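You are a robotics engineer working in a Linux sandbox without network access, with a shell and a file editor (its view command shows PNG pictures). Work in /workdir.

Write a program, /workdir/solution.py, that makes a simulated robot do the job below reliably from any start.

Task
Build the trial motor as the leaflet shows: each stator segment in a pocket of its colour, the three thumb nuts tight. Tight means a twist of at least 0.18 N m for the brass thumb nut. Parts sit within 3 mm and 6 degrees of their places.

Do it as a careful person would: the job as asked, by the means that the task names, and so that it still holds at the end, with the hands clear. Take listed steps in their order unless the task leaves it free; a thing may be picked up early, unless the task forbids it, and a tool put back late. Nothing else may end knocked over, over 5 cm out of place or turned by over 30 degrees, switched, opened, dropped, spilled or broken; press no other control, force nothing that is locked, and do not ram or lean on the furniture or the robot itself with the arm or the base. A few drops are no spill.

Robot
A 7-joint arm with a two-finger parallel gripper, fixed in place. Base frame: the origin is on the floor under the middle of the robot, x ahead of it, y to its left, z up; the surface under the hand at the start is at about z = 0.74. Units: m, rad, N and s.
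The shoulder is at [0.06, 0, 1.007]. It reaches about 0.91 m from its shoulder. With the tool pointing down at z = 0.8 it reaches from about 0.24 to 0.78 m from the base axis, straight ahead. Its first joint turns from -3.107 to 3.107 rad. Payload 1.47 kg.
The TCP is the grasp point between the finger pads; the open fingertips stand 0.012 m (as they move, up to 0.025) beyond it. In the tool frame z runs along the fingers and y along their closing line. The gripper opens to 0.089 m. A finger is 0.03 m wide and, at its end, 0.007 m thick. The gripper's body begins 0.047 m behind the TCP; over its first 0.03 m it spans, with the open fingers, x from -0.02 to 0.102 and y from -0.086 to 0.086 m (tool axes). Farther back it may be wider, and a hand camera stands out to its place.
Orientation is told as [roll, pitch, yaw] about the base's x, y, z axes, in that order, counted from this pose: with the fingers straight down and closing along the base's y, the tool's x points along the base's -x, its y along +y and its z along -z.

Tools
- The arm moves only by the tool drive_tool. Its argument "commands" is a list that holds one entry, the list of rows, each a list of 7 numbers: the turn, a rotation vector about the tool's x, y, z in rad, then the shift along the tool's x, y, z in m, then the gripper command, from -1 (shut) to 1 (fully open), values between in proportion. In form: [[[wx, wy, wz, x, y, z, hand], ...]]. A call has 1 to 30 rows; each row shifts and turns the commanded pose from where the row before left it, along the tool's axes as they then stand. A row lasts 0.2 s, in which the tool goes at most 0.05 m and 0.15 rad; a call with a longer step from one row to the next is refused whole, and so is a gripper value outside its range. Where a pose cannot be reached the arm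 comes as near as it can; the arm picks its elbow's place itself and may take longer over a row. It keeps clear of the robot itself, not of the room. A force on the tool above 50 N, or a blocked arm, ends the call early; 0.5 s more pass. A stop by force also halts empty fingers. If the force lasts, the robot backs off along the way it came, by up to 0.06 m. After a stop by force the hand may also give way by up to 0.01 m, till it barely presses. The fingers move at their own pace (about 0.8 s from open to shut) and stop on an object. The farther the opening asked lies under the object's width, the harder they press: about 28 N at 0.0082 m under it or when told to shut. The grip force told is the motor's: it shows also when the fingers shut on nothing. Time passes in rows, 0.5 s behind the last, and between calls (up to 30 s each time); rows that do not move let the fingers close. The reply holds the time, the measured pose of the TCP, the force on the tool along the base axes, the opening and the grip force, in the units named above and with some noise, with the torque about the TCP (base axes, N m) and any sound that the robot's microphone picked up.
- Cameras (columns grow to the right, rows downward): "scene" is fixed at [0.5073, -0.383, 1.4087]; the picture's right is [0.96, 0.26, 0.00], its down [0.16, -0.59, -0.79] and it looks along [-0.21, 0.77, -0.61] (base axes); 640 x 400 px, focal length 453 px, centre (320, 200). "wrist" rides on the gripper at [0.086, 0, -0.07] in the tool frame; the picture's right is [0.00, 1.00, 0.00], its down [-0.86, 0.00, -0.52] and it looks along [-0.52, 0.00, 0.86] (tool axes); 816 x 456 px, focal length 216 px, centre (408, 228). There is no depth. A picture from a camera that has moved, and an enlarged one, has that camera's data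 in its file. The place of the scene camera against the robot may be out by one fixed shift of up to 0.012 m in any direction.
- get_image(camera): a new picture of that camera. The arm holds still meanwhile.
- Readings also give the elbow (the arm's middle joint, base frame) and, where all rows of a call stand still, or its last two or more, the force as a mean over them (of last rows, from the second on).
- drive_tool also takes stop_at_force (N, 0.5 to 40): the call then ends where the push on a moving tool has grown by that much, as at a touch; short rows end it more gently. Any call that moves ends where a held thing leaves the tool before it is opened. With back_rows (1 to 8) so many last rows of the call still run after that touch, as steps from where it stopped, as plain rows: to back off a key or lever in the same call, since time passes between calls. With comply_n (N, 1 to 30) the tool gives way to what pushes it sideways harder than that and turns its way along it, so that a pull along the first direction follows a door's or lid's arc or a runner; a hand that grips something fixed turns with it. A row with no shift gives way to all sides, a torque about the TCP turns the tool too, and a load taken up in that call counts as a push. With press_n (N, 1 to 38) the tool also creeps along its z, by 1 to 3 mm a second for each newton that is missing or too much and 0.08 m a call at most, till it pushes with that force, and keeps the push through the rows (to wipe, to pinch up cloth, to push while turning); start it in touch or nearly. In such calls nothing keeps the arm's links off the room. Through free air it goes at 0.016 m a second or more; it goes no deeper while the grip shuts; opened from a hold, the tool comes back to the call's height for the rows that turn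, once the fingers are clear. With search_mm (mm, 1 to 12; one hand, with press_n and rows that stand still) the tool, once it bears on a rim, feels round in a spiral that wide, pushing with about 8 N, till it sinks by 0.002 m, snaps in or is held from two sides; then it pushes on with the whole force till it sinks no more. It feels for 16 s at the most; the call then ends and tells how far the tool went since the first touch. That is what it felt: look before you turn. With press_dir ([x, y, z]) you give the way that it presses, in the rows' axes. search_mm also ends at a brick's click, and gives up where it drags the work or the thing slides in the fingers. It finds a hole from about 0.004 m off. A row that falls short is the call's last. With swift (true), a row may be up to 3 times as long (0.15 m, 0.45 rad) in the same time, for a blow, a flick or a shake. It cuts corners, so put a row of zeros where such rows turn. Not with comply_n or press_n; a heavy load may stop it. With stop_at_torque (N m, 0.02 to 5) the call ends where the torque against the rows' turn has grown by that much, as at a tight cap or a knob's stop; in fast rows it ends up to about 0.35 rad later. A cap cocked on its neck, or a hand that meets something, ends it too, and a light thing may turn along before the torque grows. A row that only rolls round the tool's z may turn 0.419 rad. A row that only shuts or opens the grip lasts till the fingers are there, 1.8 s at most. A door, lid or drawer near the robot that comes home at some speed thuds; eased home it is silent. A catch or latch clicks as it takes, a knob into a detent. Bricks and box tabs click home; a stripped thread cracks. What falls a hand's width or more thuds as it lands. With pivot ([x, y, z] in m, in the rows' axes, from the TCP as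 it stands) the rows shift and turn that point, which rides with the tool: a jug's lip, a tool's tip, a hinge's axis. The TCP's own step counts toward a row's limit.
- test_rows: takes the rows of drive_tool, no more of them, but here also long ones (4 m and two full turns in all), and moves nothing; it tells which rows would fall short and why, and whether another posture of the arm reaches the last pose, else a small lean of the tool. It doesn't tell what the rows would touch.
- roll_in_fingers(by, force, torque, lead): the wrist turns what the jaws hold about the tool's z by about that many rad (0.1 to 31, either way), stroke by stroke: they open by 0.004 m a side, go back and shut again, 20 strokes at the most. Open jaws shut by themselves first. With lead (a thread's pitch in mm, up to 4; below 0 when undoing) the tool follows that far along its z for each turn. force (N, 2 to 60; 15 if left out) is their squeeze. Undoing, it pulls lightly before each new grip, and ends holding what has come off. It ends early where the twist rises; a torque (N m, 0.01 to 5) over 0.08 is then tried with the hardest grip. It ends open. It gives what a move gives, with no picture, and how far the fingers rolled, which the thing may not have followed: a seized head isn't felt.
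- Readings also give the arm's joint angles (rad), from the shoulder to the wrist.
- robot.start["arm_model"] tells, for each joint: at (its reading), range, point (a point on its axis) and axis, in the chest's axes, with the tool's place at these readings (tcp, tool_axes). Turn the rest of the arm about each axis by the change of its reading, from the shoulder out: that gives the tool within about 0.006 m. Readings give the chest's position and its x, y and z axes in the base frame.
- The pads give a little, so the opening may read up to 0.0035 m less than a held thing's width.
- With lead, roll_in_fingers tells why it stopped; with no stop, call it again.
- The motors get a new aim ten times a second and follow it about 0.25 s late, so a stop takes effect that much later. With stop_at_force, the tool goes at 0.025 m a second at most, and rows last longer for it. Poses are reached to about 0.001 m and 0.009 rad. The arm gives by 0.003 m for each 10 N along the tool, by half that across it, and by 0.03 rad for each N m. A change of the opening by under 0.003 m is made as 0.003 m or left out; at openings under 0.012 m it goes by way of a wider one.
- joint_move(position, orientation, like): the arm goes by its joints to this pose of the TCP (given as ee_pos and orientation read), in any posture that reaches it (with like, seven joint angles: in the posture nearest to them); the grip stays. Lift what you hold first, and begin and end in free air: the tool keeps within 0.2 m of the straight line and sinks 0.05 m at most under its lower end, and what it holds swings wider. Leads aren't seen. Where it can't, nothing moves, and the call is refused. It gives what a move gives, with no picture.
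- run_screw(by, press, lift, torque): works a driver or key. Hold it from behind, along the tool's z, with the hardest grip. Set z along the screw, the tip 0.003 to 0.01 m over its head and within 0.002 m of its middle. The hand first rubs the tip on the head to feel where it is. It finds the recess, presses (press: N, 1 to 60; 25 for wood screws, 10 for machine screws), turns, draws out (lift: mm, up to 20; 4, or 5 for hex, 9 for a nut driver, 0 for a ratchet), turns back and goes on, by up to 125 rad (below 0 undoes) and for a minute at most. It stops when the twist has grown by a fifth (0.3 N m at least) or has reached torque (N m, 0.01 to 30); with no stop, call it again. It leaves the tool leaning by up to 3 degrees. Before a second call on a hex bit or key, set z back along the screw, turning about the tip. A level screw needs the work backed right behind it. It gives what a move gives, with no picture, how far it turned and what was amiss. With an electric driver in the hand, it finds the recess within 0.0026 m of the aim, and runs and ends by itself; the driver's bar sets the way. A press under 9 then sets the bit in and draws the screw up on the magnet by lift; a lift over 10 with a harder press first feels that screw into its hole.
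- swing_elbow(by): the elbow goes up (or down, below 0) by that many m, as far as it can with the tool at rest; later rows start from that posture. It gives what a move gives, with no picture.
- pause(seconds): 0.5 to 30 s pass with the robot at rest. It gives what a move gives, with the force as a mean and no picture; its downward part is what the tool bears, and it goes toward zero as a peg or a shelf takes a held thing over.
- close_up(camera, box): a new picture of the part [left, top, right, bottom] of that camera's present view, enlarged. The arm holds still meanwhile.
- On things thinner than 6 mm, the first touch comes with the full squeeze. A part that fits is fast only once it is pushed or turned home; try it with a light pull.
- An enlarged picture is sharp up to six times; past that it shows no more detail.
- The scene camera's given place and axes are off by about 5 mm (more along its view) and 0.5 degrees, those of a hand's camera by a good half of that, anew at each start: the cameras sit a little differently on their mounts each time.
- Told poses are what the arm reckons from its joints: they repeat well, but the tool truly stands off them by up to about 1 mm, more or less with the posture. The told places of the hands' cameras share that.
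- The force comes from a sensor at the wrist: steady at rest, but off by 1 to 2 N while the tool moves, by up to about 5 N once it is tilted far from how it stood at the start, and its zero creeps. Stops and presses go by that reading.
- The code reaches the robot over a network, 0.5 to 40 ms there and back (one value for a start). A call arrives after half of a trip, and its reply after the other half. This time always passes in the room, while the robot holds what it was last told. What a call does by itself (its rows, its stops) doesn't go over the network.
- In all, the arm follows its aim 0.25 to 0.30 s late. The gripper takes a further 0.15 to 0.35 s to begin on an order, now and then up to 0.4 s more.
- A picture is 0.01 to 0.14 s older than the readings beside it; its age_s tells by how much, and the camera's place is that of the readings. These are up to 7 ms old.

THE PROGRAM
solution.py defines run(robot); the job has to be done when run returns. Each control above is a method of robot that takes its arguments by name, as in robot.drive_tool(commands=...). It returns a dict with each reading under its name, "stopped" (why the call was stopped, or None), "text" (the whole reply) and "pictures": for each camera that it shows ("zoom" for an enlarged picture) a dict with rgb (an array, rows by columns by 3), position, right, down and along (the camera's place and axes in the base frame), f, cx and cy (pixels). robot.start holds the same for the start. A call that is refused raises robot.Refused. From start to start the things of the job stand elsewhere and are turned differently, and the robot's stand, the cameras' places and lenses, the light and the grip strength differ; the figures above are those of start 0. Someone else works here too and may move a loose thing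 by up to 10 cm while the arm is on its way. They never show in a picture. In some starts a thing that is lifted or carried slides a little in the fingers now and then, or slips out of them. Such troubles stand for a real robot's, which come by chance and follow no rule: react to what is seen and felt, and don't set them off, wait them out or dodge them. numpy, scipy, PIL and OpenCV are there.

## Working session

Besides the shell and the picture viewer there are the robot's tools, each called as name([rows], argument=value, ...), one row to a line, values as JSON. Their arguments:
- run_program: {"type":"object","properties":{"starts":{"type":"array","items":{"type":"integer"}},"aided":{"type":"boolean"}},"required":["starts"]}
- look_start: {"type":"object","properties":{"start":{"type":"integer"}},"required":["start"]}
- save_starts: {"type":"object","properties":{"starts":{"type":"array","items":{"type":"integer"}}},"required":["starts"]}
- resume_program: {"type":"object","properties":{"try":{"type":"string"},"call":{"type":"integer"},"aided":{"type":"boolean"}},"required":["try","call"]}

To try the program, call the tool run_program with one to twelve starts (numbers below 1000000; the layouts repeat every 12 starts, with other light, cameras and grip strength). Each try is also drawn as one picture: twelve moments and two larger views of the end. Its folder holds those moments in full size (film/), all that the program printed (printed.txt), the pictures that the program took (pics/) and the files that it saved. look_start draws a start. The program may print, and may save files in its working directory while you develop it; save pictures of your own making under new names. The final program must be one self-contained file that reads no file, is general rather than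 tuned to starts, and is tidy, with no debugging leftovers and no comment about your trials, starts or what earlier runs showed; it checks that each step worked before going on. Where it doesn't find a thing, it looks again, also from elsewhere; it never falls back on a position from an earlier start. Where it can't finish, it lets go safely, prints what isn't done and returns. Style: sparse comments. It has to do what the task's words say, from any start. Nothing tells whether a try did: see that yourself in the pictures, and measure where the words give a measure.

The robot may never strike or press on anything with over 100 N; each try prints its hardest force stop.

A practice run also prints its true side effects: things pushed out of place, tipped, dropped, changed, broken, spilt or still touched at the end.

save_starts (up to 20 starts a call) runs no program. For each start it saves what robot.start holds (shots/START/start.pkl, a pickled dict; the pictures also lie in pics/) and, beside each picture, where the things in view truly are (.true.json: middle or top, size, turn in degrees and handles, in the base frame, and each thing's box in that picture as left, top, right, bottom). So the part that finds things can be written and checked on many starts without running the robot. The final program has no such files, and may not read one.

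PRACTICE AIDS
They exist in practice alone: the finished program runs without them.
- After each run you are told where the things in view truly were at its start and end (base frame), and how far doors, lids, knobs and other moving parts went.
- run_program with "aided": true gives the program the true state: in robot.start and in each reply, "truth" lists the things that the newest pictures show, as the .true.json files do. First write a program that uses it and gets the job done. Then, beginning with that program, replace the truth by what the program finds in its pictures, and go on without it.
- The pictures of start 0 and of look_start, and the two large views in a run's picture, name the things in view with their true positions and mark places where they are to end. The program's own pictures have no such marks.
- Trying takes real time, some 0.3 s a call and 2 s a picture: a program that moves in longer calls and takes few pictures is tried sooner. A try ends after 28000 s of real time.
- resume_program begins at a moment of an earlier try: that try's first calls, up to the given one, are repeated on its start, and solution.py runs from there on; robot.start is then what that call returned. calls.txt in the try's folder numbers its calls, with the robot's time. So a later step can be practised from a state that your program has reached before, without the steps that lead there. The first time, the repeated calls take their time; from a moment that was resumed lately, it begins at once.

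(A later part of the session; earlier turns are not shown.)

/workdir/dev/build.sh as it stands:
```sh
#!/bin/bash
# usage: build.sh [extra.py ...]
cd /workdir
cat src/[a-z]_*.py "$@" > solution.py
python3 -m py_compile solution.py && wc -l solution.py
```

```bash
cd /workdir; cat src/z_job.py; cat dev/log.py dev/drop.py dev/resume.sh dev/off.py dev/lib.py
```

```text
# ---------------------------------------------------------------- the job

NUT_TORQUE = .28
NUDGES = np.array([[0, 0, 0], [0, 0, 0], [0, 0, 0], [1, 0, 0], [-.5, .87, 0], [-.5, -.87, 0]]) * MM


@dataclass
class Fit:
    """How a part goes in. The heights are those of its foot over the table."""
    kind: str
    home: float         # where it rests
    entry: float        # where it may first touch
    caught: float       # below this it has found its seat
    release: float      # the opening that lets it go
    pusher: float       # the opening for pressing on it
    top: float          # the face that is pressed on, over its foot
    drop: float = 0.    # how far it slides home by itself
    force: float = 8.   # the push that sets it in
    firm: float = 14.   # the push that brings it home

    @property
    def press_fit(self):
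        return self.firm > 20


LEAFLET_STEPS = [
    Fit('bearing', .022, .044, .0292, .04, 0., .016, firm=44.),
    *[Fit(colour, .03, .074, .046, .038, 0., .044, drop=.009) for colour in ('red', 'yellow', 'blue') for _ in range(3)],
    Fit('rotor', .02, .074, .03, .034, 0., .118, drop=.0005),
    Fit('ring', .074, .1085, .09, .028, .07, .011, force=10.),
    *[Fit('spacer', .078, .1085, .097, .025, .01, .016, force=6.)] * 3,
    Fit('shield', .094, .138, .101, .056, .033, .018),
    Fit('bearing', .104, .138, .135, .042, .015, .016, firm=35.),
    *[Fit('nut', .1, .1085, .1072, .04, .04, .016, force=4.)] * 3]


class Job(Handling):
    """Goes through the leaflet's steps."""

    def __init__(self, robot):
        super().__init__(robot)
        self.seat, self.regrasps = None, 0

    def seats(self, fit):
        """The poses that the part may end in."""
        if fit.kind in PAINT:
            poses = [p for p, c in zip(self.pockets, self.colours) if c == fit.kind]
        elif fit.kind in ('ring', 'shield'):
            poses = [self.studs @ upright([0, 0, 0], a) for a in THIRDS]
        else:
            places = self.studs(STUD_RADIUS * heading(THIRDS)) if fit.kind in ('spacer', 'nut') else [self.housing.p]
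            poses = [upright(p, a) for p in places for a in ALL_ROUND]
        poses = [pose + fit.home * UP for pose in poses]
        return [pose for pose in poses if all(p.kind.name != fit.kind or norm(pose.p - p.pose.p) > .01 for p in self.built)]

    def choose_seat(self, fit):
        on_part, points = self.load.held.inv(), self.obstacles()
        options = [(self.strain(s @ on_part) + cramped(self.gap(s @ on_part + fit.drop * UP, fit.release, points)), s)
                   for s in self.seats(fit) if self.arm.reaches(s @ on_part)]
        if not options:
            raise Trouble(f'the {fit.kind} is held the wrong way for its seat')
        return min(options, key=lambda o: o[0])[1]

    def foot(self):
        return (self.arm.pose @ self.load.held).p[2] - self.table

    def line_up(self, fit, seat):
        """Sees how the part lies in the fingers, and gives the hand's pose that puts it on its seat."""
        doubtful = not self.measure_load(.13 if self.regrasps < 2 else .25)
        held = self.load.held
        doubtful |= fit.kind == 'nut' and (held.tilt > .05 or norm(held.p[:2]) > .002)
        goal = seat @ held.inv()
        if doubtful and self.regrasps < 4 or not self.arm.reaches(goal):
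            self.regrasps += 1
            raise Trouble(f'the {fit.kind} has slid in the fingers')
        return goal

    def insert(self, fit, seat):
        """Lowers the held part into its seat till it is caught there."""
        arm = self.arm
        near, clear = ((fit.entry - fit.home + h) * UP for h in (.008, .016))
        self.travel(seat @ self.load.held.inv() + clear)
        for nudge in NUDGES:
            goal = self.line_up(fit, seat) + nudge
            if apart(arm.pose, goal)[1] < .06:
                self.settle(goal + near)
                self.check_hold(arm.feel(goal + fit.drop * UP, fit.force))
                if self.foot() < fit.caught:
                    return
            self.drive(straight(arm.aim, goal + clear, .015, .06) + [goal + clear])
        raise Trouble(f'the {fit.kind} does not go into its seat')

    def leave(self, fit, seat):
        """Takes the caught part as far as the hold on it allows, and lets go."""
        goal, self.load = seat @ self.load.held.inv(), None
        if fit.press_fit:
            self.push(goal.p + .005 * UP, 35)
        elif fit.kind == 'nut':
            self.turn(seat)
        self.let_go(fit.release, .07)

    def push(self, goal, limit):
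        """Pushes straight down till the TCP is at the goal or the force at its limit, and eases off."""
        arm = self.arm
        R, out = arm.pose.R, heading(arm.azimuth(goal))
        for _ in range(30):
            step = min(.004, (limit - arm.force[2]) / 1700, arm.pose.p[2] - goal[2] + .001)
            if arm.pose.p[2] < goal[2] or arm.force[2] > limit - 1.2:
                break
            side = (.5 * (goal - arm.pose.p) + arm.force / 4000) * FLAT - .15 * step * out
            if arm.move(arm.aim + (side - step * UP)):
                break
        arm.follow(straight(arm.aim, Pose(goal * FLAT + arm.pose.p[2] * UP, R), .01))

    def come_over(self, fit, seat, tips):
        """Goes over a seated part, and gives the pose in which the fingertips are that high over its foot."""
        arm, points = self.arm, np.vstack([self.obstacles(), seat(KINDS[fit.kind].body)])
        poses = [Pose(seat.p + (tips + tip(fit.pusher)) * UP, hand(a)) for a in seat.yaw + ALL_ROUND]
        goal = min(filter(arm.reaches, poses), key=lambda p: self.strain(p) + cramped(self.gap(p + .003 * UP, fit.pusher, points)))
        over = goal + (fit.entry - fit.home + fit.top - tips + .005) * UP
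        arm.grip(fit.pusher)
        self.travel(over)
        self.settle(over)
        return goal

    def press(self, fit, seat, force):
        """Presses on the part with the fingertips, and feels how high it then stands."""
        arm = self.arm
        level = self.come_over(fit, seat, fit.top)
        down = level + -.004 * UP
        if arm.feel(down, 4):
            self.push(down.p, force)
            self.rise(.005)
            arm.feel(down, 3)
        proud = arm.pose.p[2] - level.p[2]
        self.rise(.06)
        return proud

    def turn(self, seat):
        """Turns the nut between the fingers till it is tight, and tells how far they rolled."""
        arm, rolled, stalls = self.arm, 0., 0
        for _ in range(6):
            reply = self.robot.roll_in_fingers(by=13., force=15., torque=NUT_TORQUE, lead=1.)
            stopped = arm.read(reply) or ''
            arm.aim, arm.asked = arm.pose, arm.width
            rolled += reply['fingers rolled']
            if arm.width < .02:
                self.lost = seat.p
                raise Trouble('the nut is not between the fingers')
            stalls += any(float(torque) > .21 for torque in re.findall(r'slip, at about ([\d.]+) N m', stopped))
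            if 'twist at the wrist rose' in stopped or stalls > 1:
                return rolled
            self.settle(Pose(seat.p + (.0075 + tip(.026)) * UP, hand(arm.pose.yaw)))
        raise Trouble('the nut does not get tight')

    def tighten(self, fit, seat):
        """Takes a nut that is on its stud, and turns it tight."""
        goal = self.come_over(fit, seat, .006)
        if self.arm.feel(goal, 5):
            raise Trouble('the fingers do not get round the nut')
        rolled = self.turn(seat)
        self.let_go(fit.release, .07)
        return rolled

    def inspect(self, fit, seat):
        """How high the picture shows the part over its seat; None if it does not show it there."""
        kind, arm = KINDS[fit.kind], self.arm
        if norm((arm.pose.p - seat.p)[:2]) > .02 or arm.pose.tilt > .2:
            self.travel(Pose(seat.p + (kind.height + .09) * UP, hand(arm.azimuth(seat.p))))
        view = self.view(seat([0, 0, kind.looks.face]), 1.7 if kind.radius > .05 else 2.5)
        score, pose = max((refine([view], kind.outline, seat + h * UP, (.0004, .0004, .003, .004, .004, .02))
                           for h in np.arange(0, fit.entry - fit.home + .004, .004)), key=lambda f: f[0])
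        return pose.p[2] - seat.p[2] if score > .5 else None

    def secure(self, fit, seat):
        """Makes sure that the part sits right down in its seat."""
        for harder in (0, 5, 10, 10):
            proud = None if fit.press_fit else self.inspect(fit, seat)
            if proud is not None and abs(proud) < .002:
                return
            if fit.kind == 'nut':
                if self.tighten(fit, seat) < 2 and proud is None:
                    return
                continue
            proud = self.press(fit, seat, min(44, fit.firm + harder))
            if abs(proud) < .0015:
                return
            if proud < 0:
                break
        self.seat, self.lost = None, seat.p
        raise Trouble(f'the {fit.kind} does not sit right')

    def recover(self, fit):
        """Empties the hand after a step has gone wrong, and finds out where the part is."""
        if self.load:
            self.put_down()
            self.seat = None
        self.rise_to(.19)
        if self.lost is not None:
            if not self.seat or norm((self.lost - self.seat.p)[:2]) > .05 or self.inspect(fit, self.seat) is None:
                self.seat = None
                self.look_round(fit.kind, self.lost)
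            self.lost = None

    def mount_part(self, fit):
        if not self.seat:
            self.fetch(fit.kind, self.seats(fit))
            self.seat = self.choose_seat(fit)
            self.insert(fit, self.seat)
            self.leave(fit, self.seat)
        self.secure(fit, self.seat)
        self.remember_fixture()
        self.built.append(Part(KINDS[fit.kind], self.seat))
        self.seat, self.regrasps, self.searches = None, 0, 0

    def check_nuts(self, fit):
        """Goes round the nuts again till none of them turns."""
        for _ in range(3):
            if max(self.tighten(fit, p.pose) for p in self.built if p.kind.name == 'nut') < 2:
                return
        raise Trouble('the nuts do not stay tight')

    def persist(self, step, fit):
        for attempt in range(16):
            try:
                if attempt:
                    self.recover(fit)
                return step(fit)
            except (Trouble, self.robot.Refused) as trouble:
                print(f'Trying again, as {trouble}.')
        raise Trouble(f'the step with the {fit.kind} keeps failing')

    def build(self):
        self.explore()
        for fit in LEAFLET_STEPS[len(self.built):]:
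            self.persist(self.mount_part, fit)
        self.persist(self.check_nuts, LEAFLET_STEPS[-1])

    def withdraw(self):
        """Leaves the hand empty and clear of everything."""
        for _ in range(4):
            try:
                if self.load:
                    self.put_down()
                return self.rise_to(.25)
            except (Trouble, self.robot.Refused) as trouble:
                print(f'The hand is not clear yet, as {trouble}.')


def run(robot):
    job = Job(robot)
    try:
        job.build()
        print('The motor is built, and its nuts are tight.')
    except (Trouble, Missing, robot.Refused) as trouble:
        left = [fit.kind for fit in LEAFLET_STEPS[len(job.built):]] + ['the last check of the nuts']
        print(f'Stopped, as {trouble}. Not done: {", ".join(left)}.')
    job.withdraw()


# ---- dev logging
import time as _time
np.set_printoptions(suppress=True,precision=1,linewidth=200)
_NAMES={'bearing':'bearing','red':'red st','yellow':'yellow st','blue':'blue st','rotor':'magnet','ring':'terminal','spacer':'spacer','shield':'shield','nut':'nut'}
_LOG=open('log.txt','w'); _TR=open('trace.txt','w')
def _p(*a): print(*a,file=_LOG,flush=True)
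class _R:
    def __init__(s,r): s.r=r; s.start=r.start; s.Refused=r.Refused; s.n=0; s.truth=[]; s.t=0
    def __getattr__(s,k):
        f=getattr(s.r,k)
        def g(**a):
            d=f(**a); s.n+=1; s.t=d.get('t',s.t)
            if k=='close_up': s.truth=d.get('truth',[])
            st=d.get('stopped')
            if k!='close_up' and 'ee_pos' in d: print('#%d %.1f %s'%(s.n,s.t,k[:5]),len(a.get('commands',[[]])[0]),np.array(d['ee_pos'])*1e3,np.degrees(d['orientation']),'F',np.array(d['wrist_force']),'T',np.array(d['ft_torque'])*100,'w%.1f g%.0f'%(d['gripper_width']*1e3,d['gripper_force']),'q',' '.join('%.2f'%x for x in d['joint angles']),(st or '')[:200],file=_TR,flush=True)
            if st and 'changed by as much' not in st: _p('   !! #%d'%s.n,k,st[:110])
            for l in d['text'].split('\n'):
                if any(w in l.lower() for w in ('sound','heard','short','thud','click','crack')): _p('   ~~ #%d'%s.n,l[:150])
            if k=='joint_move': _p('   joint_move #%d'%s.n,np.round(d['joint angles'],1))
            if k=='roll_in_fingers': _p('   roll',d.get('fingers rolled'),d.get('strokes'),np.array(d['ee_pos'])*1e3)
            return d
        return g
def _true(job,name,p):
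    c=[t for t in job.robot.truth if _NAMES.get(name.split()[-1],'?') in t['name']]
    if not c: return ''
    t=min(c,key=lambda t:norm(np.array(t['centre'])-p)); e=(np.array(t['centre'])-p)*1e3
    return 'true-est %s yaw %s tilt %s'%(e,t['yaw'],t['tilt']) if norm(e)<60 else ''
def _mid(kind,pose): return pose((kind.body.min(0)+kind.body.max(0))/2)
def _wrap(cls,name,after):
    f=getattr(cls,name)
    def g(s,*a,**k):
        t=_time.process_time(); before=s.load.held if s.load else None
        try: r=f(s,*a,**k)
        except Trouble as e: _p('#%d t%.0f %s RAISES %s'%(s.robot.n,s.robot.t,name,e),s.arm.pose.p*1e3,'w%.1f'%(s.arm.width*1e3)); raise
        m=after(s,r,before,*a)
        if m is not None: _p('#%d t%.0f %s'%(s.robot.n,s.robot.t,name),m)
        return r
    setattr(cls,name,g)
def _ix(p): return FALLEN[p.kind.name].index(p.kind) if p.kind in FALLEN.get(p.kind.name,()) else -1
def _pl(s,p): return '%s%d(%d,%d)'%(p.kind.name[:3]+('/%d/'%_ix(p) if p.kind.rest else ''),p.score*100,p.pose.p[0]*1e3,p.pose.p[1]*1e3)
def _q(s): return np.round(s.arm.reply['joint angles'],1)[[2,4,6]]
_wrap(Bench,'measure_housing',lambda s,r,b:'mount %s H %s %.1f studs %.1f plate %.1f %s CAL=%s'%(s.mount*1e3,s.housing.p*1e3,np.degrees(s.housing.yaw),np.degrees(s.studs.yaw),np.degrees(s.plate.yaw),''.join(c[0] for c in s.colours),np.round(np.r_[s.mount,s.housing.p,s.housing.yaw,s.gain],5).tolist()))
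_wrap(Bench,'touch',lambda s,r,b,p,a:'%.1f expected %.1f'%(r*1e3,p[2]*1e3))
_wrap(Bench,'take_stock',lambda s,r,b,v:'%d '%len(s.loose)+' '.join(_pl(s,p) for p in s.loose+s.stands)+(' leaflet %s'%(s.leaflet.p*1e3) if s.leaflet else ' NO LEAFLET'))
_wrap(Bench,'notice',lambda s,r,b,*a:' '.join(_pl(s,p) for p in r)+' | %d'%len(s.loose))
_wrap(Handling,'approach',lambda s,r,b,*a:'%s lean %.2f tw %.1f cost %.1f open %.0f suits %d rights %s %s'%(_pl(s,r[0]),(r[0].pose@r[1].pose).tilt,s.arm.polar(r[0].pose@r[1].pose)[5],r[1].cost,r[1].opening*1e3,r[1].suits,r[1].rights,_true(s,r[0].kind.name,_mid(r[0].kind,r[0].pose))))
_wrap(Handling,'take',lambda s,r,b,*a:'w%.1f F%s q%s'%(s.arm.width*1e3,s.arm.force,_q(s)))
_wrap(Handling,'put_down',lambda s,r,b:_pl(s,s.loose[-1])+' q%s'%_q(s))
_SC=[]
_refine=refine
def refine(*a,**k):
    r=_refine(*a,**k); _SC.append(r[0]); return r
def _sc(n=2):
    r=' '.join('%.2f'%x for x in _SC[-n:]); return r
def _clr(cls,name):
    f=getattr(cls,name)
    def g(*a): _SC.clear(); return f(*a)
    setattr(cls,name,g)
_clr(Handling,'measure_load'); _clr(Job,'inspect')
_wrap(Handling,'measure_load',lambda s,r,b,m:'%s %s d%s r%s w%.1f %s'%('' if r else 'UNSEEN','%.2f>%.2f'%(_SC[0],max(_SC)),(s.load.held.p-b.p)*1e3,np.degrees(rotvec(s.load.held.R@b.R.T)),s.arm.width*1e3,_true(s,s.load.kind.name,_mid(s.load.kind,s.arm.pose@s.load.held))))
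_wrap(Job,'foot',lambda s,r,b:'%.1f F%s'%(r*1e3,s.arm.force))
_wrap(Job,'push',lambda s,r,b,g,l:'left %.1f w%.1f'%((s.arm.pose.p[2]-g[2])*1e3,s.arm.width*1e3))
_wrap(Job,'press',lambda s,r,b,*a:'proud %.1f'%(r*1e3))
_wrap(Job,'turn',lambda s,r,b,*a:'%.1f'%r)
_wrap(Job,'inspect',lambda s,r,b,f,seat:'%s %.2f high %s %s'%(f.kind,max(_SC),r and '%.1f'%(r*1e3),_true(s,f.kind,_mid(KINDS[f.kind],seat))))
_wrap(Bench,'find_stray',lambda s,r,b,n:'none' if r is None else '%s size %s %s'%(r.pose.p*1e3,np.ptp(r.kind.body,axis=0)*1e3,_true(s,n,_mid(r.kind,r.pose))))
import json as _json
def _P(p): return None if p is None else np.r_[p.p,rotvec(p.R)].round(6).tolist()
def _U(v): return None if v is None else Pose(np.array(v[:3]),rot(v[3:]))
def _dump(s):
    L=lambda ps:[(p.kind.name,_ix(p),_P(p.pose)) for p in ps]
    d=dict(mount=s.mount.tolist(),gain=np.array(s.gain).tolist(),table=float(s.table),poses=[_P(x) for x in (s.housing,s.plate,s.studs,s.leaflet)],pockets=[_P(x) for x in s.pockets],colours=s.colours,loose=L(s.loose),stands=L(s.stands),built=L(s.built),top=np.round(s.known_top,3).tolist(),lie=list(s.may_lie),asked=float(s.arm.asked))
    open('states.txt','a').write('%d %s\n'%(s.robot.n,_json.dumps(d)))
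def _restore(s):
    d=STATE; L=lambda ps:[Part(KINDS[n] if i<0 else FALLEN[n][i],_U(v)) for n,i,v in ps]
    s.mount,s.gain,s.table=np.array(d['mount']),np.array(d['gain']),d['table']; s.housing,s.plate,s.studs,s.leaflet=map(_U,d['poses'])
    s.pockets=[_U(x) for x in d['pockets']]; s.colours=d['colours']; s.loose,s.stands,s.built=L(d['loose']),L(d['stands']),L(d['built'])
    s.known_top=[np.array(x) for x in d['top']]; s.may_lie=set(d['lie']); s.arm.asked=d['asked']; s.remember_fixture()
_mp=Job.mount_part
def _mount(s,fit):
    _dump(s); _p('#%d ---- %s'%(s.robot.n,fit.kind))
    if len(s.built)>=STOP_AFTER: raise SystemExit
    return _mp(s,fit)
Job.mount_part=_mount
STATE=None; STOP_AFTER=99; FIRST=0
_run=run
def run(robot):
    t=_time.process_time()
    r=_R(robot); r.n=FIRST
    if STATE:
        r.start['pictures']['wrist']={'f':215.6,'cx':408.,'cy':228.}; Job.explore=_restore
    try: _run(r)
    except SystemExit: pass
    finally: _p('cpu %.0f'%(_time.process_time()-t))


# ---- dev: drops parts over the fixture
_RNG=[]; _DONE=set()
def _drop(s,fit,dist):
    s.fetch(fit.kind,s.seats(fit)); s.seat=s.choose_seat(fit); arm=s.arm
    goal=s.seat@s.load.held.inv()
    pose=goal+(unit((arm.pose.p-goal.p)*FLAT)*dist+(fit.entry-fit.home+.016)*UP)
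    pts=s.obstacles()
    while not s.passes(pose,pts,.06): pose=pose+.004*UP
    s.travel(pose); w=s.load.grasp.width+(-.011 if s.load.grasp.inside else .012)
    s.load=None; arm.grip(w); s.robot.pause(seconds=1.); s.lost=arm.pose.p
    s.view(s.housing.p+.04*UP,1.2)
    c=[t for t in s.robot.truth if _NAMES[fit.kind] in t['name'] and norm(np.array(t['centre'])-pose.p)<.25 and all(b.kind.name!=fit.kind or norm(_mid(b.kind,b.pose)-t['centre'])>.006 for b in s.built)]
    _p('#%d DROPPED %s dist %.0f'%(s.robot.n,fit.kind,dist*1e3),[('r%.0f z%.0f tilt%s'%(norm((t['centre']-s.housing.p)[:2])*1e3,(t['centre'][2]-s.table)*1e3,t['tilt'])) for t in c])
    raise Trouble('it was dropped')
_mp3=Job.mount_part
def _m3(s,fit):
    if not _RNG: _RNG.append(np.random.default_rng(int(abs(s.housing.p[0])*1e6)+SEED))
    k=len(s.built)
    if k not in _DONE:
        _DONE.add(k); u,d=_RNG[0].random(2)
        if u<CHANCE.get(fit.kind,CHANCE['*']):
            _dump(s); _p('#%d ---- drop %s'%(s.robot.n,fit.kind)); _drop(s,fit,.01+.08*d)
    return _mp3(s,fit)
Job.mount_part=_m3
#!/bin/bash
# usage: resume.sh run call [stop_after] [extra.py]: builds a solution that carries on from the state saved at that call
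cd /workdir
echo "STATE=_json.loads('''$(grep "^$2 " runs/$1/states.txt | tail -1 | cut -d' ' -f2-)'''); FIRST=$2; STOP_AFTER=${3:-99}" > /tmp/state.py
dev/build.sh dev/log.py /tmp/state.py $4
from lib import *
def U(v): return None if v is None else Pose(np.array(v[:3]),rot(v[3:]))
class R0:
    Refused=KeyError
def job_at(run,call,shot=0):
    r=R0(); r.start=pickle.load(open(f'/workdir/shots/{shot}/start.pkl','rb')); s=Job(r)
    d=[json.loads(l.split(' ',1)[1]) for l in open(f'/workdir/runs/{run}/states.txt') if l.startswith(f'{call} ')][-1]
    L=lambda ps:[Part(KINDS[n] if i<0 else FALLEN[n][i],U(v)) for n,i,v in ps]
    s.mount,s.gain,s.table=np.array(d['mount']),np.array(d['gain']),d['table']; s.housing,s.plate,s.studs,s.leaflet=map(U,d['poses'])
    s.pockets=[U(x) for x in d['pockets']]; s.colours=d['colours']; s.loose,s.stands,s.built=L(d['loose']),L(d['stands']),L(d['built'])
    s.known_top=[np.array(x) for x in d['top']]; s.may_lie=set(d['lie'])
    return s
import glob, json, pickle, sys, time
SRC=''.join(open(f).read() for f in sorted(glob.glob('/workdir/src/[a-z]_*.py')))
open('/tmp/alllib.py','w').write(SRC)
exec(compile(SRC,'/tmp/alllib.py','exec'))
np.set_printoptions(suppress=True,precision=2,linewidth=170)
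def load(f):
    d=json.load(open(f[:-4]+'.json')); d={k:(np.array(v) if isinstance(v,list) else v) for k,v in d.items()}
    d['rgb']=cv2.imread(f)[...,::-1].copy(); return d
def overlay(view,items,scale=1,label=True):
    im=cv2.resize(np.clip(view.img[...,2::-1],0,255).astype(np.uint8),None,fx=scale,fy=scale,interpolation=cv2.INTER_CUBIC)
    for it in items:
        outline,pose,text=(it.kind.outline,it.pose,'%s %.2f'%(it.kind.name,it.score)) if isinstance(it,Part) else it
        rows,P,uv,n=view.place(outline,pose)
        for u,s in zip((uv+.5)*scale-.5,view.shows(P)):
            if abs(u).max()<9999: cv2.circle(im,(int(round(u[0])),int(round(u[1]))),0 if scale<2 else 1,(255,255,0) if s else (255,0,255),-1)
        u=view.project(pose.p)*scale
        if label and abs(u).max()<9999: cv2.putText(im,text,(int(u[0])-20,int(u[1])+25),0,.42,(255,255,255),1)
    return im
from mont import mont
def truth(s): return json.load(open(f'/workdir/shots/{s%12}/pics/000_scene.true.json'))['things']
CAL0=np.load('/workdir/dev/cal_0.npy')
def views_of(run,cal=CAL0): return {int(f.split('/')[-1][:3]):View(load(f),cal[:6],cal[10:13]) for f in sorted(glob.glob(f'/workdir/runs/{run}/pics/*zoom.png'))}
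def circle(views,pose,c,r,z,mix=ANY,about=0,half=np.pi,side=None,reaches=(1.5,1,.6,.4),fix=None):
    x=np.array([c[0],c[1],z,r],float)
    for reach in reaches:
        def ol(eye,x=x):
            ab,hf=(about,half) if side is None else (bearing_of(side*(eye-np.r_[x[:2],0]*MM)),1.5)
            rows=arc(x[3],x[2],mix,60,ab,hf); rows[:,:2]+=x[:2]*MM; return rows
        E=[(v,e) for v in views for e in [v.edges(ol,pose,reach*MM)] if e and len(e[0])>3]
        D=[unit((e[0]-np.r_[x[:2],0]*MM)*FLAT) for v,e in E]
        def f(y): return np.concatenate([((e[1]-v.project(pose((d*y[3]+y[:3])*MM)))*e[2]).sum(1) for (v,e),d in zip(E,D)]+[(y-x)*(.05 if fix is None else np.array(fix)*100+.05)])
        s=least_squares(f,x,loss='cauchy',f_scale=.5); x=s.x
    return 'r_c %.2f ang %.2f z %.2f r %.2f  inl %d/%d'%(norm(x[:2]),np.degrees(bearing_of(x)),x[2],x[3],(abs(s.fun)<.8).sum(),60*len(views))
import re
def cal(run):
    return np.array(json.loads(re.search(r'CAL=(\[.*\])',open(f'/workdir/runs/{run}/log.txt').read()).group(1)))
def sweep_views(run,n=8,first=0):
    c=cal(run); fs=sorted(glob.glob(f'/workdir/runs/{run}/pics/*zoom.png'),key=lambda f:int(f.split('/')[-1].split('_')[0]))[first:first+n]
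    return [View(load(f),c[:6],c[10:13]) for f in fs]
def crop(view,p,half=60,scale=3,items=()):
    im=overlay(view,items,scale,False); u=((view.project(np.array(p))+.5)*scale).astype(int); h=half*scale
    im=cv2.copyMakeBorder(im,h,h,h,h,cv2.BORDER_CONSTANT); u=np.clip(u,0,view.size*scale)
    return im[u[1]:u[1]+2*h,u[0]:u[0]+2*h]
def grid(ims,cols,out='/workdir/v/a.png'):
    ims=list(ims)+[np.zeros_like(ims[0])]*(-len(ims)%cols)
    cv2.imwrite(out,np.vstack([np.hstack(ims[i:i+cols]) for i in range(0,len(ims),cols)]))
def pics(run): return sorted(glob.glob(f'/workdir/runs/{run}/pics/*zoom.png'),key=lambda f:int(f.split('/')[-1].split('_')[0]))
def pic_at(run,call,c=None):
    calls=[l.split() for l in open(f'/workdir/runs/{run}/calls.txt')]
    k=sum(1 for x in calls if x[0].isdigit() and int(x[0])>call and x[-1]=='close_up')
    c=cal(run) if c is None else c; return View(load(pics(run)[-k-1]),c[:6],c[10:13])
```

```bash
cd /workdir; mkdir -p dev/old/src6; cp src/* dev/old/src6/; dev/build.sh dev/log.py
```

```text
1960 solution.py
```

run_program(starts=[42,46,39,41])

```text
start 42: the program ran to its end; ended at 1478 s after 577 calls; force stops 0; side effects: none; picture: runs/033_start42/film.png
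truly, at the start (base frame, m): trial motor housing middle [0.378, 0.449, 0.794], turned -45.0 degrees; red stator segment middle [0.221, 0.427, 0.762], turned -35.0 degrees; yellow stator segment middle [0.294, 0.251, 0.762], turned -129.0 degrees; blue stator segment middle [0.015, 0.661, 0.762], turned -30.0 degrees; red stator segment middle [0.333, 0.675, 0.762], turned 76.0 degrees; yellow stator segment middle [0.175, 0.39, 0.762], turned -96.0 degrees; blue stator segment middle [0.445, 0.589, 0.762], turned 31.0 degrees; red stator segment middle [0.16, 0.811, 0.762], turned 131.0 degrees; yellow stator segment middle [0.258, 0.725, 0.762], turned 5.0 degrees; blue stator segment middle [0.484, 0.542, 0.762], turned -9.0 degrees; motor bearing middle [0.281, 0.346, 0.748], turned -173.0 degrees; motor bearing middle [0.16, 0.53, 0.748], turned 113.0 degrees; magnet rotor middle [0.788, 0.199, 0.764], turned -119.0 degrees; terminal ring middle [0.431, 0.208, 0.749], turned -177.0 degrees; three-armed end shield middle [0.573, 0.37, 0.749], turned -73.0 degrees; white spacer middle [0.818, 0.311, 0.748], turned -91.0 degrees
truly, at the end (base frame, m): trial motor housing middle [0.378, 0.449, 0.794], turned -45.0 degrees; red stator segment middle [0.407, 0.478, 0.792], turned -45.0 degrees; yellow stator segment middle [0.382, 0.49, 0.792], turned -5.0 degrees; blue stator segment middle [0.418, 0.453, 0.792], turned -85.0 degrees; red stator segment middle [0.338, 0.46, 0.792], turned 75.0 degrees; yellow stator segment middle [0.412, 0.425, 0.792], turned -125.0 degrees; blue stator segment middle [0.355, 0.482, 0.792], turned 35.0 degrees; red stator segment middle [0.388, 0.409, 0.792], turned -165.0 degrees; yellow stator segment middle [0.341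, 0.432, 0.792], turned 115.0 degrees; blue stator segment middle [0.361, 0.412, 0.792], turned 155.0 degrees; motor bearing middle [0.378, 0.449, 0.852], turned 105.0 degrees; magnet rotor middle [0.378, 0.449, 0.819], turned -139.0 degrees; terminal ring middle [0.369, 0.441, 0.822], turned -165.0 degrees; three-armed end shield middle [0.391, 0.446, 0.843], turned -45.0 degrees; white spacer middle [0.417, 0.394, 0.826], turned 31.0 degrees; brass thumb nut middle [0.311, 0.443, 0.848], turned 158.0 degrees
Trying again, as the yellow has left the fingers.
Trying again, as the nut has left the fingers.
The motor is built, and its nuts are tight.

start 46: the program ran to its end; ended at 2002 s after 804 calls; force stops 0; side effects: none; picture: runs/033_start46/film.png
truly, at the start (base frame, m): trial motor housing middle [0.449, 0.449, 0.794], turned -45.0 degrees; red stator segment middle [0.232, 0.708, 0.762], turned 140.0 degrees; yellow stator segment middle [0.178, 0.624, 0.762], turned -15.0 degrees; blue stator segment middle [0.306, 0.516, 0.762], turned -53.0 degrees; red stator segment middle [0.374, 0.553, 0.762], turned 150.0 degrees; yellow stator segment middle [0.158, 0.792, 0.762], turned -141.0 degrees; blue stator segment middle [0.564, 0.513, 0.762], turned -120.0 degrees; red stator segment middle [0.067, 0.689, 0.762], turned -83.0 degrees; yellow stator segment middle [0.438, 0.611, 0.762], turned -70.0 degrees; blue stator segment middle [0.262, 0.598, 0.762], turned -66.0 degrees; motor bearing middle [0.14, 0.501, 0.748], turned 81.0 degrees; motor bearing middle [0.263, 0.381, 0.748], turned -53.0 degrees; magnet rotor middle [0.83, 0.162, 0.799], turned -123.0 degrees; terminal ring middle [0.531, 0.247, 0.749], turned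 -137.0 degrees; three-armed end shield middle [0.644, 0.393, 0.749], turned -42.0 degrees; white spacer middle [0.735, -0.012, 0.748], turned 59.0 degrees
truly, at the end (base frame, m): trial motor housing middle [0.449, 0.449, 0.794], turned -45.0 degrees; red stator segment middle [0.409, 0.46, 0.792], turned -105.0 degrees; yellow stator segment middle [0.453, 0.49, 0.792], turned -5.0 degrees; blue stator segment middle [0.432, 0.412, 0.792], turned 155.0 degrees; red stator segment middle [0.459, 0.41, 0.792], turned -165.0 degrees; yellow stator segment middle [0.482, 0.426, 0.792], turned -125.0 degrees; blue stator segment middle [0.426, 0.482, 0.792], turned 35.0 degrees; red stator segment middle [0.477, 0.478, 0.792], turned -45.0 degrees; yellow stator segment middle [0.412, 0.432, 0.792], turned 115.0 degrees; blue stator segment middle [0.49, 0.453, 0.792], turned -86.0 degrees; motor bearing middle [0.45, 0.45, 0.852], turned 31.0 degrees; magnet rotor middle [0.449, 0.449, 0.819], turned -92.0 degrees; terminal ring middle [0.44, 0.441, 0.822], turned -165.0 degrees; three-armed end shield middle [0.462, 0.445, 0.843], turned -45.0 degrees; white spacer middle [0.488, 0.394, 0.826], turned 102.0 degrees; brass thumb nut middle [0.487, 0.394, 0.848], turned 0.0 degrees
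Trying again, as the red has left the fingers.
Trying again, as the red has left the fingers.
Trying again, as the red has left the fingers.
Trying again, as the red does not come up.
Trying again, as the red has left the fingers.
Trying again, as the yellow has left the fingers.
Trying again, as the yellow has left the fingers.
Trying again, as the yellow has left the fingers.
Trying again, as the bearing has left the fingers.
Trying again, as the nut has left the fingers.
Trying again, as the nut has slid in the fingers.
The motor is built, and its nuts are tight.

start 39: the program ran to its end; ended at 1328 s after 500 calls; force stops 0; side effects: none; picture: runs/033_start39/film.png
truly, at the start (base frame, m): trial motor housing middle [0.343, 0.414, 0.794], turned -45.0 degrees; red stator segment middle [0.237, 0.575, 0.762], turned -95.0 degrees; yellow stator segment middle [0.164, 0.405, 0.762], turned 5.0 degrees; blue stator segment middle [0.303, 0.651, 0.762], turned -120.0 degrees; red stator segment middle [0.015, 0.536, 0.762], turned -1.0 degrees; yellow stator segment middle [0.161, 0.664, 0.762], turned -103.0 degrees; blue stator segment middle [0.101, 0.598, 0.762], turned 105.0 degrees; red stator segment middle [0.049, 0.678, 0.762], turned 76.0 degrees; yellow stator segment middle [0.422, 0.539, 0.762], turned 176.0 degrees; blue stator segment middle [0.196, 0.719, 0.762], turned -165.0 degrees; motor bearing middle [0.37, 0.571, 0.748], turned -39.0 degrees; motor bearing middle [0.223, 0.275, 0.748], turned 78.0 degrees; magnet rotor middle [0.542, 0.034, 0.799], turned -17.0 degrees; terminal ring middle [0.448, 0.214, 0.749], turned 51.0 degrees; three-armed end shield middle [0.542, 0.337, 0.749], turned -137.0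 degrees; white spacer middle [0.601, 0.132, 0.748], turned 35.0 degrees
truly, at the end (base frame, m): trial motor housing middle [0.343, 0.414, 0.794], turned -45.0 degrees; red stator segment middle [0.353, 0.375, 0.792], turned -165.0 degrees; yellow stator segment middle [0.347, 0.454, 0.792], turned -4.0 degrees; blue stator segment middle [0.383, 0.417, 0.792], turned -85.0 degrees; red stator segment middle [0.371, 0.442, 0.792], turned -45.0 degrees; yellow stator segment middle [0.376, 0.391, 0.792], turned -125.0 degrees; blue stator segment middle [0.32, 0.448, 0.792], turned 35.0 degrees; red stator segment middle [0.304, 0.424, 0.792], turned 75.0 degrees; yellow stator segment middle [0.306, 0.397, 0.792], turned 115.0 degrees; blue stator segment middle [0.326, 0.377, 0.792], turned 155.0 degrees; motor bearing middle [0.343, 0.415, 0.852], turned 78.0 degrees; magnet rotor middle [0.343, 0.414, 0.819], turned 42.0 degrees; terminal ring middle [0.341, 0.426, 0.822], turned 75.0 degrees; three-armed end shield middle [0.334, 0.405, 0.843], turned -165.0 degrees; white spacer middle [0.381, 0.358, 0.826], turned 68.0 degrees; brass thumb nut middle [0.371, 0.474, 0.848], turned 87.0 degrees
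The motor is built, and its nuts are tight.

start 41: the program ran to its end; ended at 1623 s after 898 calls; force stops 0; side effects: tm bearing on the floor; picture: runs/033_start41/film.png
truly, at the start (base frame, m): trial motor housing middle [0.449, 0.449, 0.794], turned -45.0 degrees; red stator segment middle [0.292, 0.51, 0.762], turned 128.0 degrees; yellow stator segment middle [0.173, 0.702, 0.762], turned 10.0 degrees; blue stator segment middle [0.401, 0.794, 0.762], turned 98.0 degrees; red stator segment middle [0.106, 0.622, 0.762], turned 162.0 degrees; yellow stator segment middle [0.337, 0.619, 0.762], turned 100.0 degrees; blue stator segment middle [0.476, 0.64, 0.762], turned -105.0 degrees; red stator segment middle [0.35, 0.386, 0.762], turned 20.0 degrees; yellow stator segment middle [0.324, 0.722, 0.762], turned 125.0 degrees; blue stator segment middle [0.126, 0.536, 0.762], turned -103.0 degrees; motor bearing middle [0.253, 0.399, 0.748], turned 95.0 degrees; motor bearing middle [0.361, 0.291, 0.748], turned -135.0 degrees; magnet rotor middle [0.853, 0.196, 0.764], turned -125.0 degrees; terminal ring middle [0.555, 0.22, 0.749], turned 35.0 degrees; three-armed end shield middle [0.708, 0.354, 0.749], turned 36.0 degrees; white spacer middle [0.651, 0.143, 0.748], turned -12.0 degrees
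truly, at the end (base frame, m): trial motor housing middle [0.449, 0.449, 0.794], turned -45.0 degrees; red stator segment middle [0.478, 0.478, 0.792], turned -45.0 degrees; yellow stator segment middle [0.452, 0.489, 0.792], turned -5.0 degrees; blue stator segment middle [0.425, 0.483, 0.792], turned 35.0 degrees; red stator segment middle [0.46, 0.409, 0.792], turned -165.0 degrees; yellow stator segment middle [0.412, 0.432, 0.792], turned 115.0 degrees; blue stator segment middle [0.432, 0.412, 0.792], turned 155.0 degrees; red stator segment middle [0.41, 0.46, 0.792], turned 75.0 degrees; yellow stator segment middle [0.483, 0.425, 0.792], turned -125.0 degrees; blue stator segment middle [0.49, 0.453, 0.792], turned -84.0 degrees; magnet rotor middle [0.449, 0.45, 0.819], turned -23.0 degrees; terminal ring middle [0.446, 0.461, 0.822], turned 75.0 degrees; three-armed end shield middle [0.447, 0.462, 0.843], turned 75.0 degrees; brass thumb nut middle [0.452, 0.309, 0.748], turned 41.0 degrees; brass thumb nut middle [0.606, 0.104, 0.748], turned -62.0 degrees; brass thumb nut middle [0.844, 0.169, 0.748], turned -87.0 degrees
Trying again, as the bearing does not sit right.
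Trying again, as the bearing has left the fingers.
Trying again, as the bearing has left the fingers.
Trying again, as the bearing is not found in reach.
Trying again, as the bearing is not found in reach.
Trying again, as the bearing is not found in reach.
Trying again, as the bearing has left the fingers.
Stopped, as no bearing part is found. Not done: bearing, nut, nut, nut, the last check of the nuts.
```

```bash
cd /workdir; grep -n "\-\-\-\- bearing" runs/033_start41/log.txt; awk '/---- shield/{f=1} f' runs/033_start41/log.txt | cut -c1-220 | head -120
```

```text
7:#40 ---- bearing
148:#438 ---- bearing
175:#560 ---- bearing
194:#640 ---- bearing
210:#669 ---- bearing
229:#708 ---- bearing
250:#764 ---- bearing
267:#834 ---- bearing
#411 ---- shield
#413 t735 notice shi66(702,340) | 5
#413 t735 approach shi66(702,340) lean 0.35 tw 0.0 cost 0.7 open 60 suits 0 rights () 
#417 t742 take w43.2 F[ 0.  -0.9 -1.5] q[-0.3  0.3 -0.2]
#421 t752 put_down shi100(644,373) q[-0.2  0.3 -0.2]
#423 t754 notice shi54(645,374) | 5
#423 t754 approach shi54(645,374) lean 0.00 tw 0.0 cost 0.0 open 60 suits 1 rights () 
#428 t762 take w43.2 F[-0.1 -0.7 -1.9] q[-0.2  0.2 -0.1]
#430 t765 measure_load  0.80>0.83 d[-0.2  0.  -0.2] r[ 0.  -0.1 -0.2] w43.2 
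#432 t771 foot 95.0 F[ 0.3 -0.5 -1.1]
#435 t774 inspect shield 0.66 high -0.2 
#438 ---- bearing
#440 t783 notice bea90(254,397) | 4
#440 t783 approach bea90(254,397) lean 0.00 tw -1.3 cost 0.0 open 48 suits 1 rights () 
#446 t792 take w31.2 F[-0.1 -0.1 -1.3] q[ 0.2 -0.1 -1.2]
#448 t795 measure_load  0.95>0.95 d[-0.4 -0.4 -0.3] r[ 0.  -0.1  0. ] w31.2 
#451 t800 foot 131.9 F[-0.4 -1.3  0.2]
#464 t810 push left -0.6 w30.7
#479 t828 push left 21.7 w14.8
#482 t832 press proud 17.7
   !! #494 drive_tool stopped in row 1: the held thing left the tool; the commanded pose is now the measured one
#495 t847 push left 21.0 w14.8
#498 t851 press proud 17.0
#513 t868 push left 20.3 w14.8
#516 t872 press proud 16.0
   !! #530 drive_tool stopped in row 4: the held thing left the tool; the commanded pose is now the measured one
#530 t889 push left 18.3 w15.1
#533 t893 press proud 14.4
#535 t896 notice nut84(452,307) | 3
#538 t904 notice nut91(452,307) | 3
#542 t913 find_stray [446.  450.8 859.7] size [33.5 33.1 16. ] 
#550 t927 take w31.2 F[ 0.6 -0.6 -0.8] q[-0.   0.  -0.2]
   !! #551 drive_tool stopped in row 7: the held thing left the tool; the commanded pose is now the measured one
#551 t929 put_down RAISES the bearing has left the fingers [524.  382.7 898.8] w0.0
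   ~~ #552 heard: thud
#554 t935 notice nut91(606,102) nut83(452,306) | 3
#557 t943 notice nut77(452,307) | 3
#560 t950 find_stray none
#560 ---- bearing
   joint_move #564 [ 1.6 -0.1  0.2  2.   0.   1.3  1.6]
   joint_move #576 [ 0.1 -0.1  0.   2.   0.   1.3  1.6]
#580 t979 take_stock 3 nut87(451,307) nut86(606,103) nut95(844,169) sta87(749,262) leaflet [684.7 586.7 741.2]
#596 t1005 take_stock 3 nut78(605,103) nut77(452,306) nut82(844,169) sta100(749,261) leaflet [684.7 586.7 741.2]
   joint_move #600 [ 1.9 -0.3 -0.1  2.1 -0.   1.3 -1.6]
   joint_move #609 [ 0.7 -0.3 -0.1  2.1 -0.   1.3 -1.5]
#615 t1038 take_stock 3 bea/0/62(-56,535) nut87(605,104) nut81(451,308) sta74(750,262) leaflet [684.7 586.7 741.2]
   joint_move #616 [-0.3 -0.3 -0.1  2.1 -0.   1.3 -1.6]
#619 t1051 notice  | 2
   joint_move #621 [ 1.7  0.1  0.1  1.7 -0.   1.3 -0.6]
#623 t1059 notice  | 2
#626 t1067 notice  | 2
#631 t1076 find_stray [478.3 411.7 821.7] size [28.4 40.5 16. ] 
#636 t1086 take w23.9 F[ 1.5  1.3 -1.4] q[-0.3  0.6 -1.7]
   !! #637 drive_tool stopped in row 5: the held thing left the tool; the commanded pose is now the measured one
#637 t1087 put_down RAISES the bearing has left the fingers [487.3 390.2 905.5] w0.0
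#637 t1087 approach RAISES the bearing has left the fingers [487.3 390.2 905.5] w0.0
#640 t1093 notice bea/0/75(303,212) nut78(452,307) | 3
#640 ---- bearing
#642 t1097 notice bea/0/62(319,83) | 3
#644 t1102 notice bea/0/62(367,2) | 4
#646 t1105 notice  | 3
#648 t1110 notice bea/0/65(378,-145) nut81(606,104) | 3
   joint_move #650 [ 0.1 -0.3 -0.2  2.1 -0.1  1.3 -1.7]
#652 t1117 notice bea/0/69(432,-251) | 4
#654 t1120 notice  | 3
#656 t1124 notice bea/0/65(291,-228) bea/0/62(545,-202) | 4
#658 t1131 notice bea/0/62(195,-279) | 4
#660 t1134 notice  | 4
#662 t1138 notice  | 3
#664 t1142 notice  | 2
#666 t1146 notice  | 2
#669 t1153 notice bea/0/62(559,-346) | 3
#669 t1153 approach RAISES the bearing is not found in reach [ 525.9 -249.4  939.3] w88.4
#669 ---- bearing
#671 t1158 notice  | 2
#673 t1161 notice bea/0/78(574,-480) bea/0/71(489,-397) bea/0/68(700,-324) | 5
#675 t1168 notice  | 4
#677 t1172 notice  | 3
#680 t1182 notice  | 2
#682 t1185 notice  | 2
#685 t1193 notice bea/0/65(737,-265) | 3
#687 t1199 notice  | 2
#689 t1204 notice  | 2
#692 t1211 notice bea/0/62(698,-382) | 3
#694 t1217 notice  | 2
#696 t1222 notice bea/0/63(707,-271) | 3
#698 t1226 notice bea/0/62(754,-316) | 4
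#700 t1230 notice  | 2
#702 t1234 notice  | 2
#705 t1242 notice bea/0/65(747,-249) bea/0/65(480,-264) | 4
#707 t1246 notice bea/0/62(368,-314) | 4
#707 t1246 approach RAISES the bearing is not found in reach [ 486.7 -234.5  833. ] w48.1
#708 ---- bearing
#710 t1250 notice  | 3
#712 t1254 notice  | 3
#714 t1260 notice bea/0/62(839,-230) | 3
#716 t1263 notice  | 2
#718 t1268 notice  | 2
#721 t1276 notice bea/0/78(650,-414) | 3
#723 t1282 notice  | 2
#725 t1287 notice bea/0/76(753,-358) bea/0/62(635,-527) | 4
#727 t1293 notice  | 3
#729 t1298 notice  | 3
#731 t1304 notice bea/0/65(556,-525) | 3
#733 t1308 notice  | 2
#735 t1313 notice  | 2
#738 t1320 notice  | 2
#742 t1331 find_stray none
   joint_move #744 [ 0.7  0.1  0.   1.7 -0.   1.3 -1.3]
   joint_move #748 [ 1.7  0.1  0.1  1.7 -0.   1.3 -1.6]
   joint_move #760 [ 0.2  0.1  0.1  1.7 -0.   1.3 -1.6]
#764 t1365 take_stock 4 bea/0/72(899,-335) nut82(605,103) nut90(844,168) nut79(451,307) sta100(749,261) leaflet [684.7 586.7 741.2]
#764 t1365 approach RAISES the bearing is not found in reach [ 612.3 -233.7 1009.7] w88.4
#764 ---- bearing
   joint_move #781 [ 1.3 -0.1  0.1  2.   0.   1.3  1.6]
#783 t1397 take_stock 3 nut89(451,307) nut85(605,103) nut94(844,169) sta86(749,261) leaflet [684.7 586.7 741.2]
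#799 t1422 take_stock 4 bea/0/73(303,81) nut79(605,103) nut76(452,307) nut82(844,169) sta100(749,261) leaflet [684.7 586.7 741.2]
#801 t1432 notice  | 4
#803 t1436 notice bea/0/71(507,-12) | 4
   joint_move #805 [ 0.3 -0.3 -0.1  2.1 -0.   1.3 -1.7]grep: warning: stray \ before -
grep: warning: stray \ before -
grep: warning: stray \ before -
```

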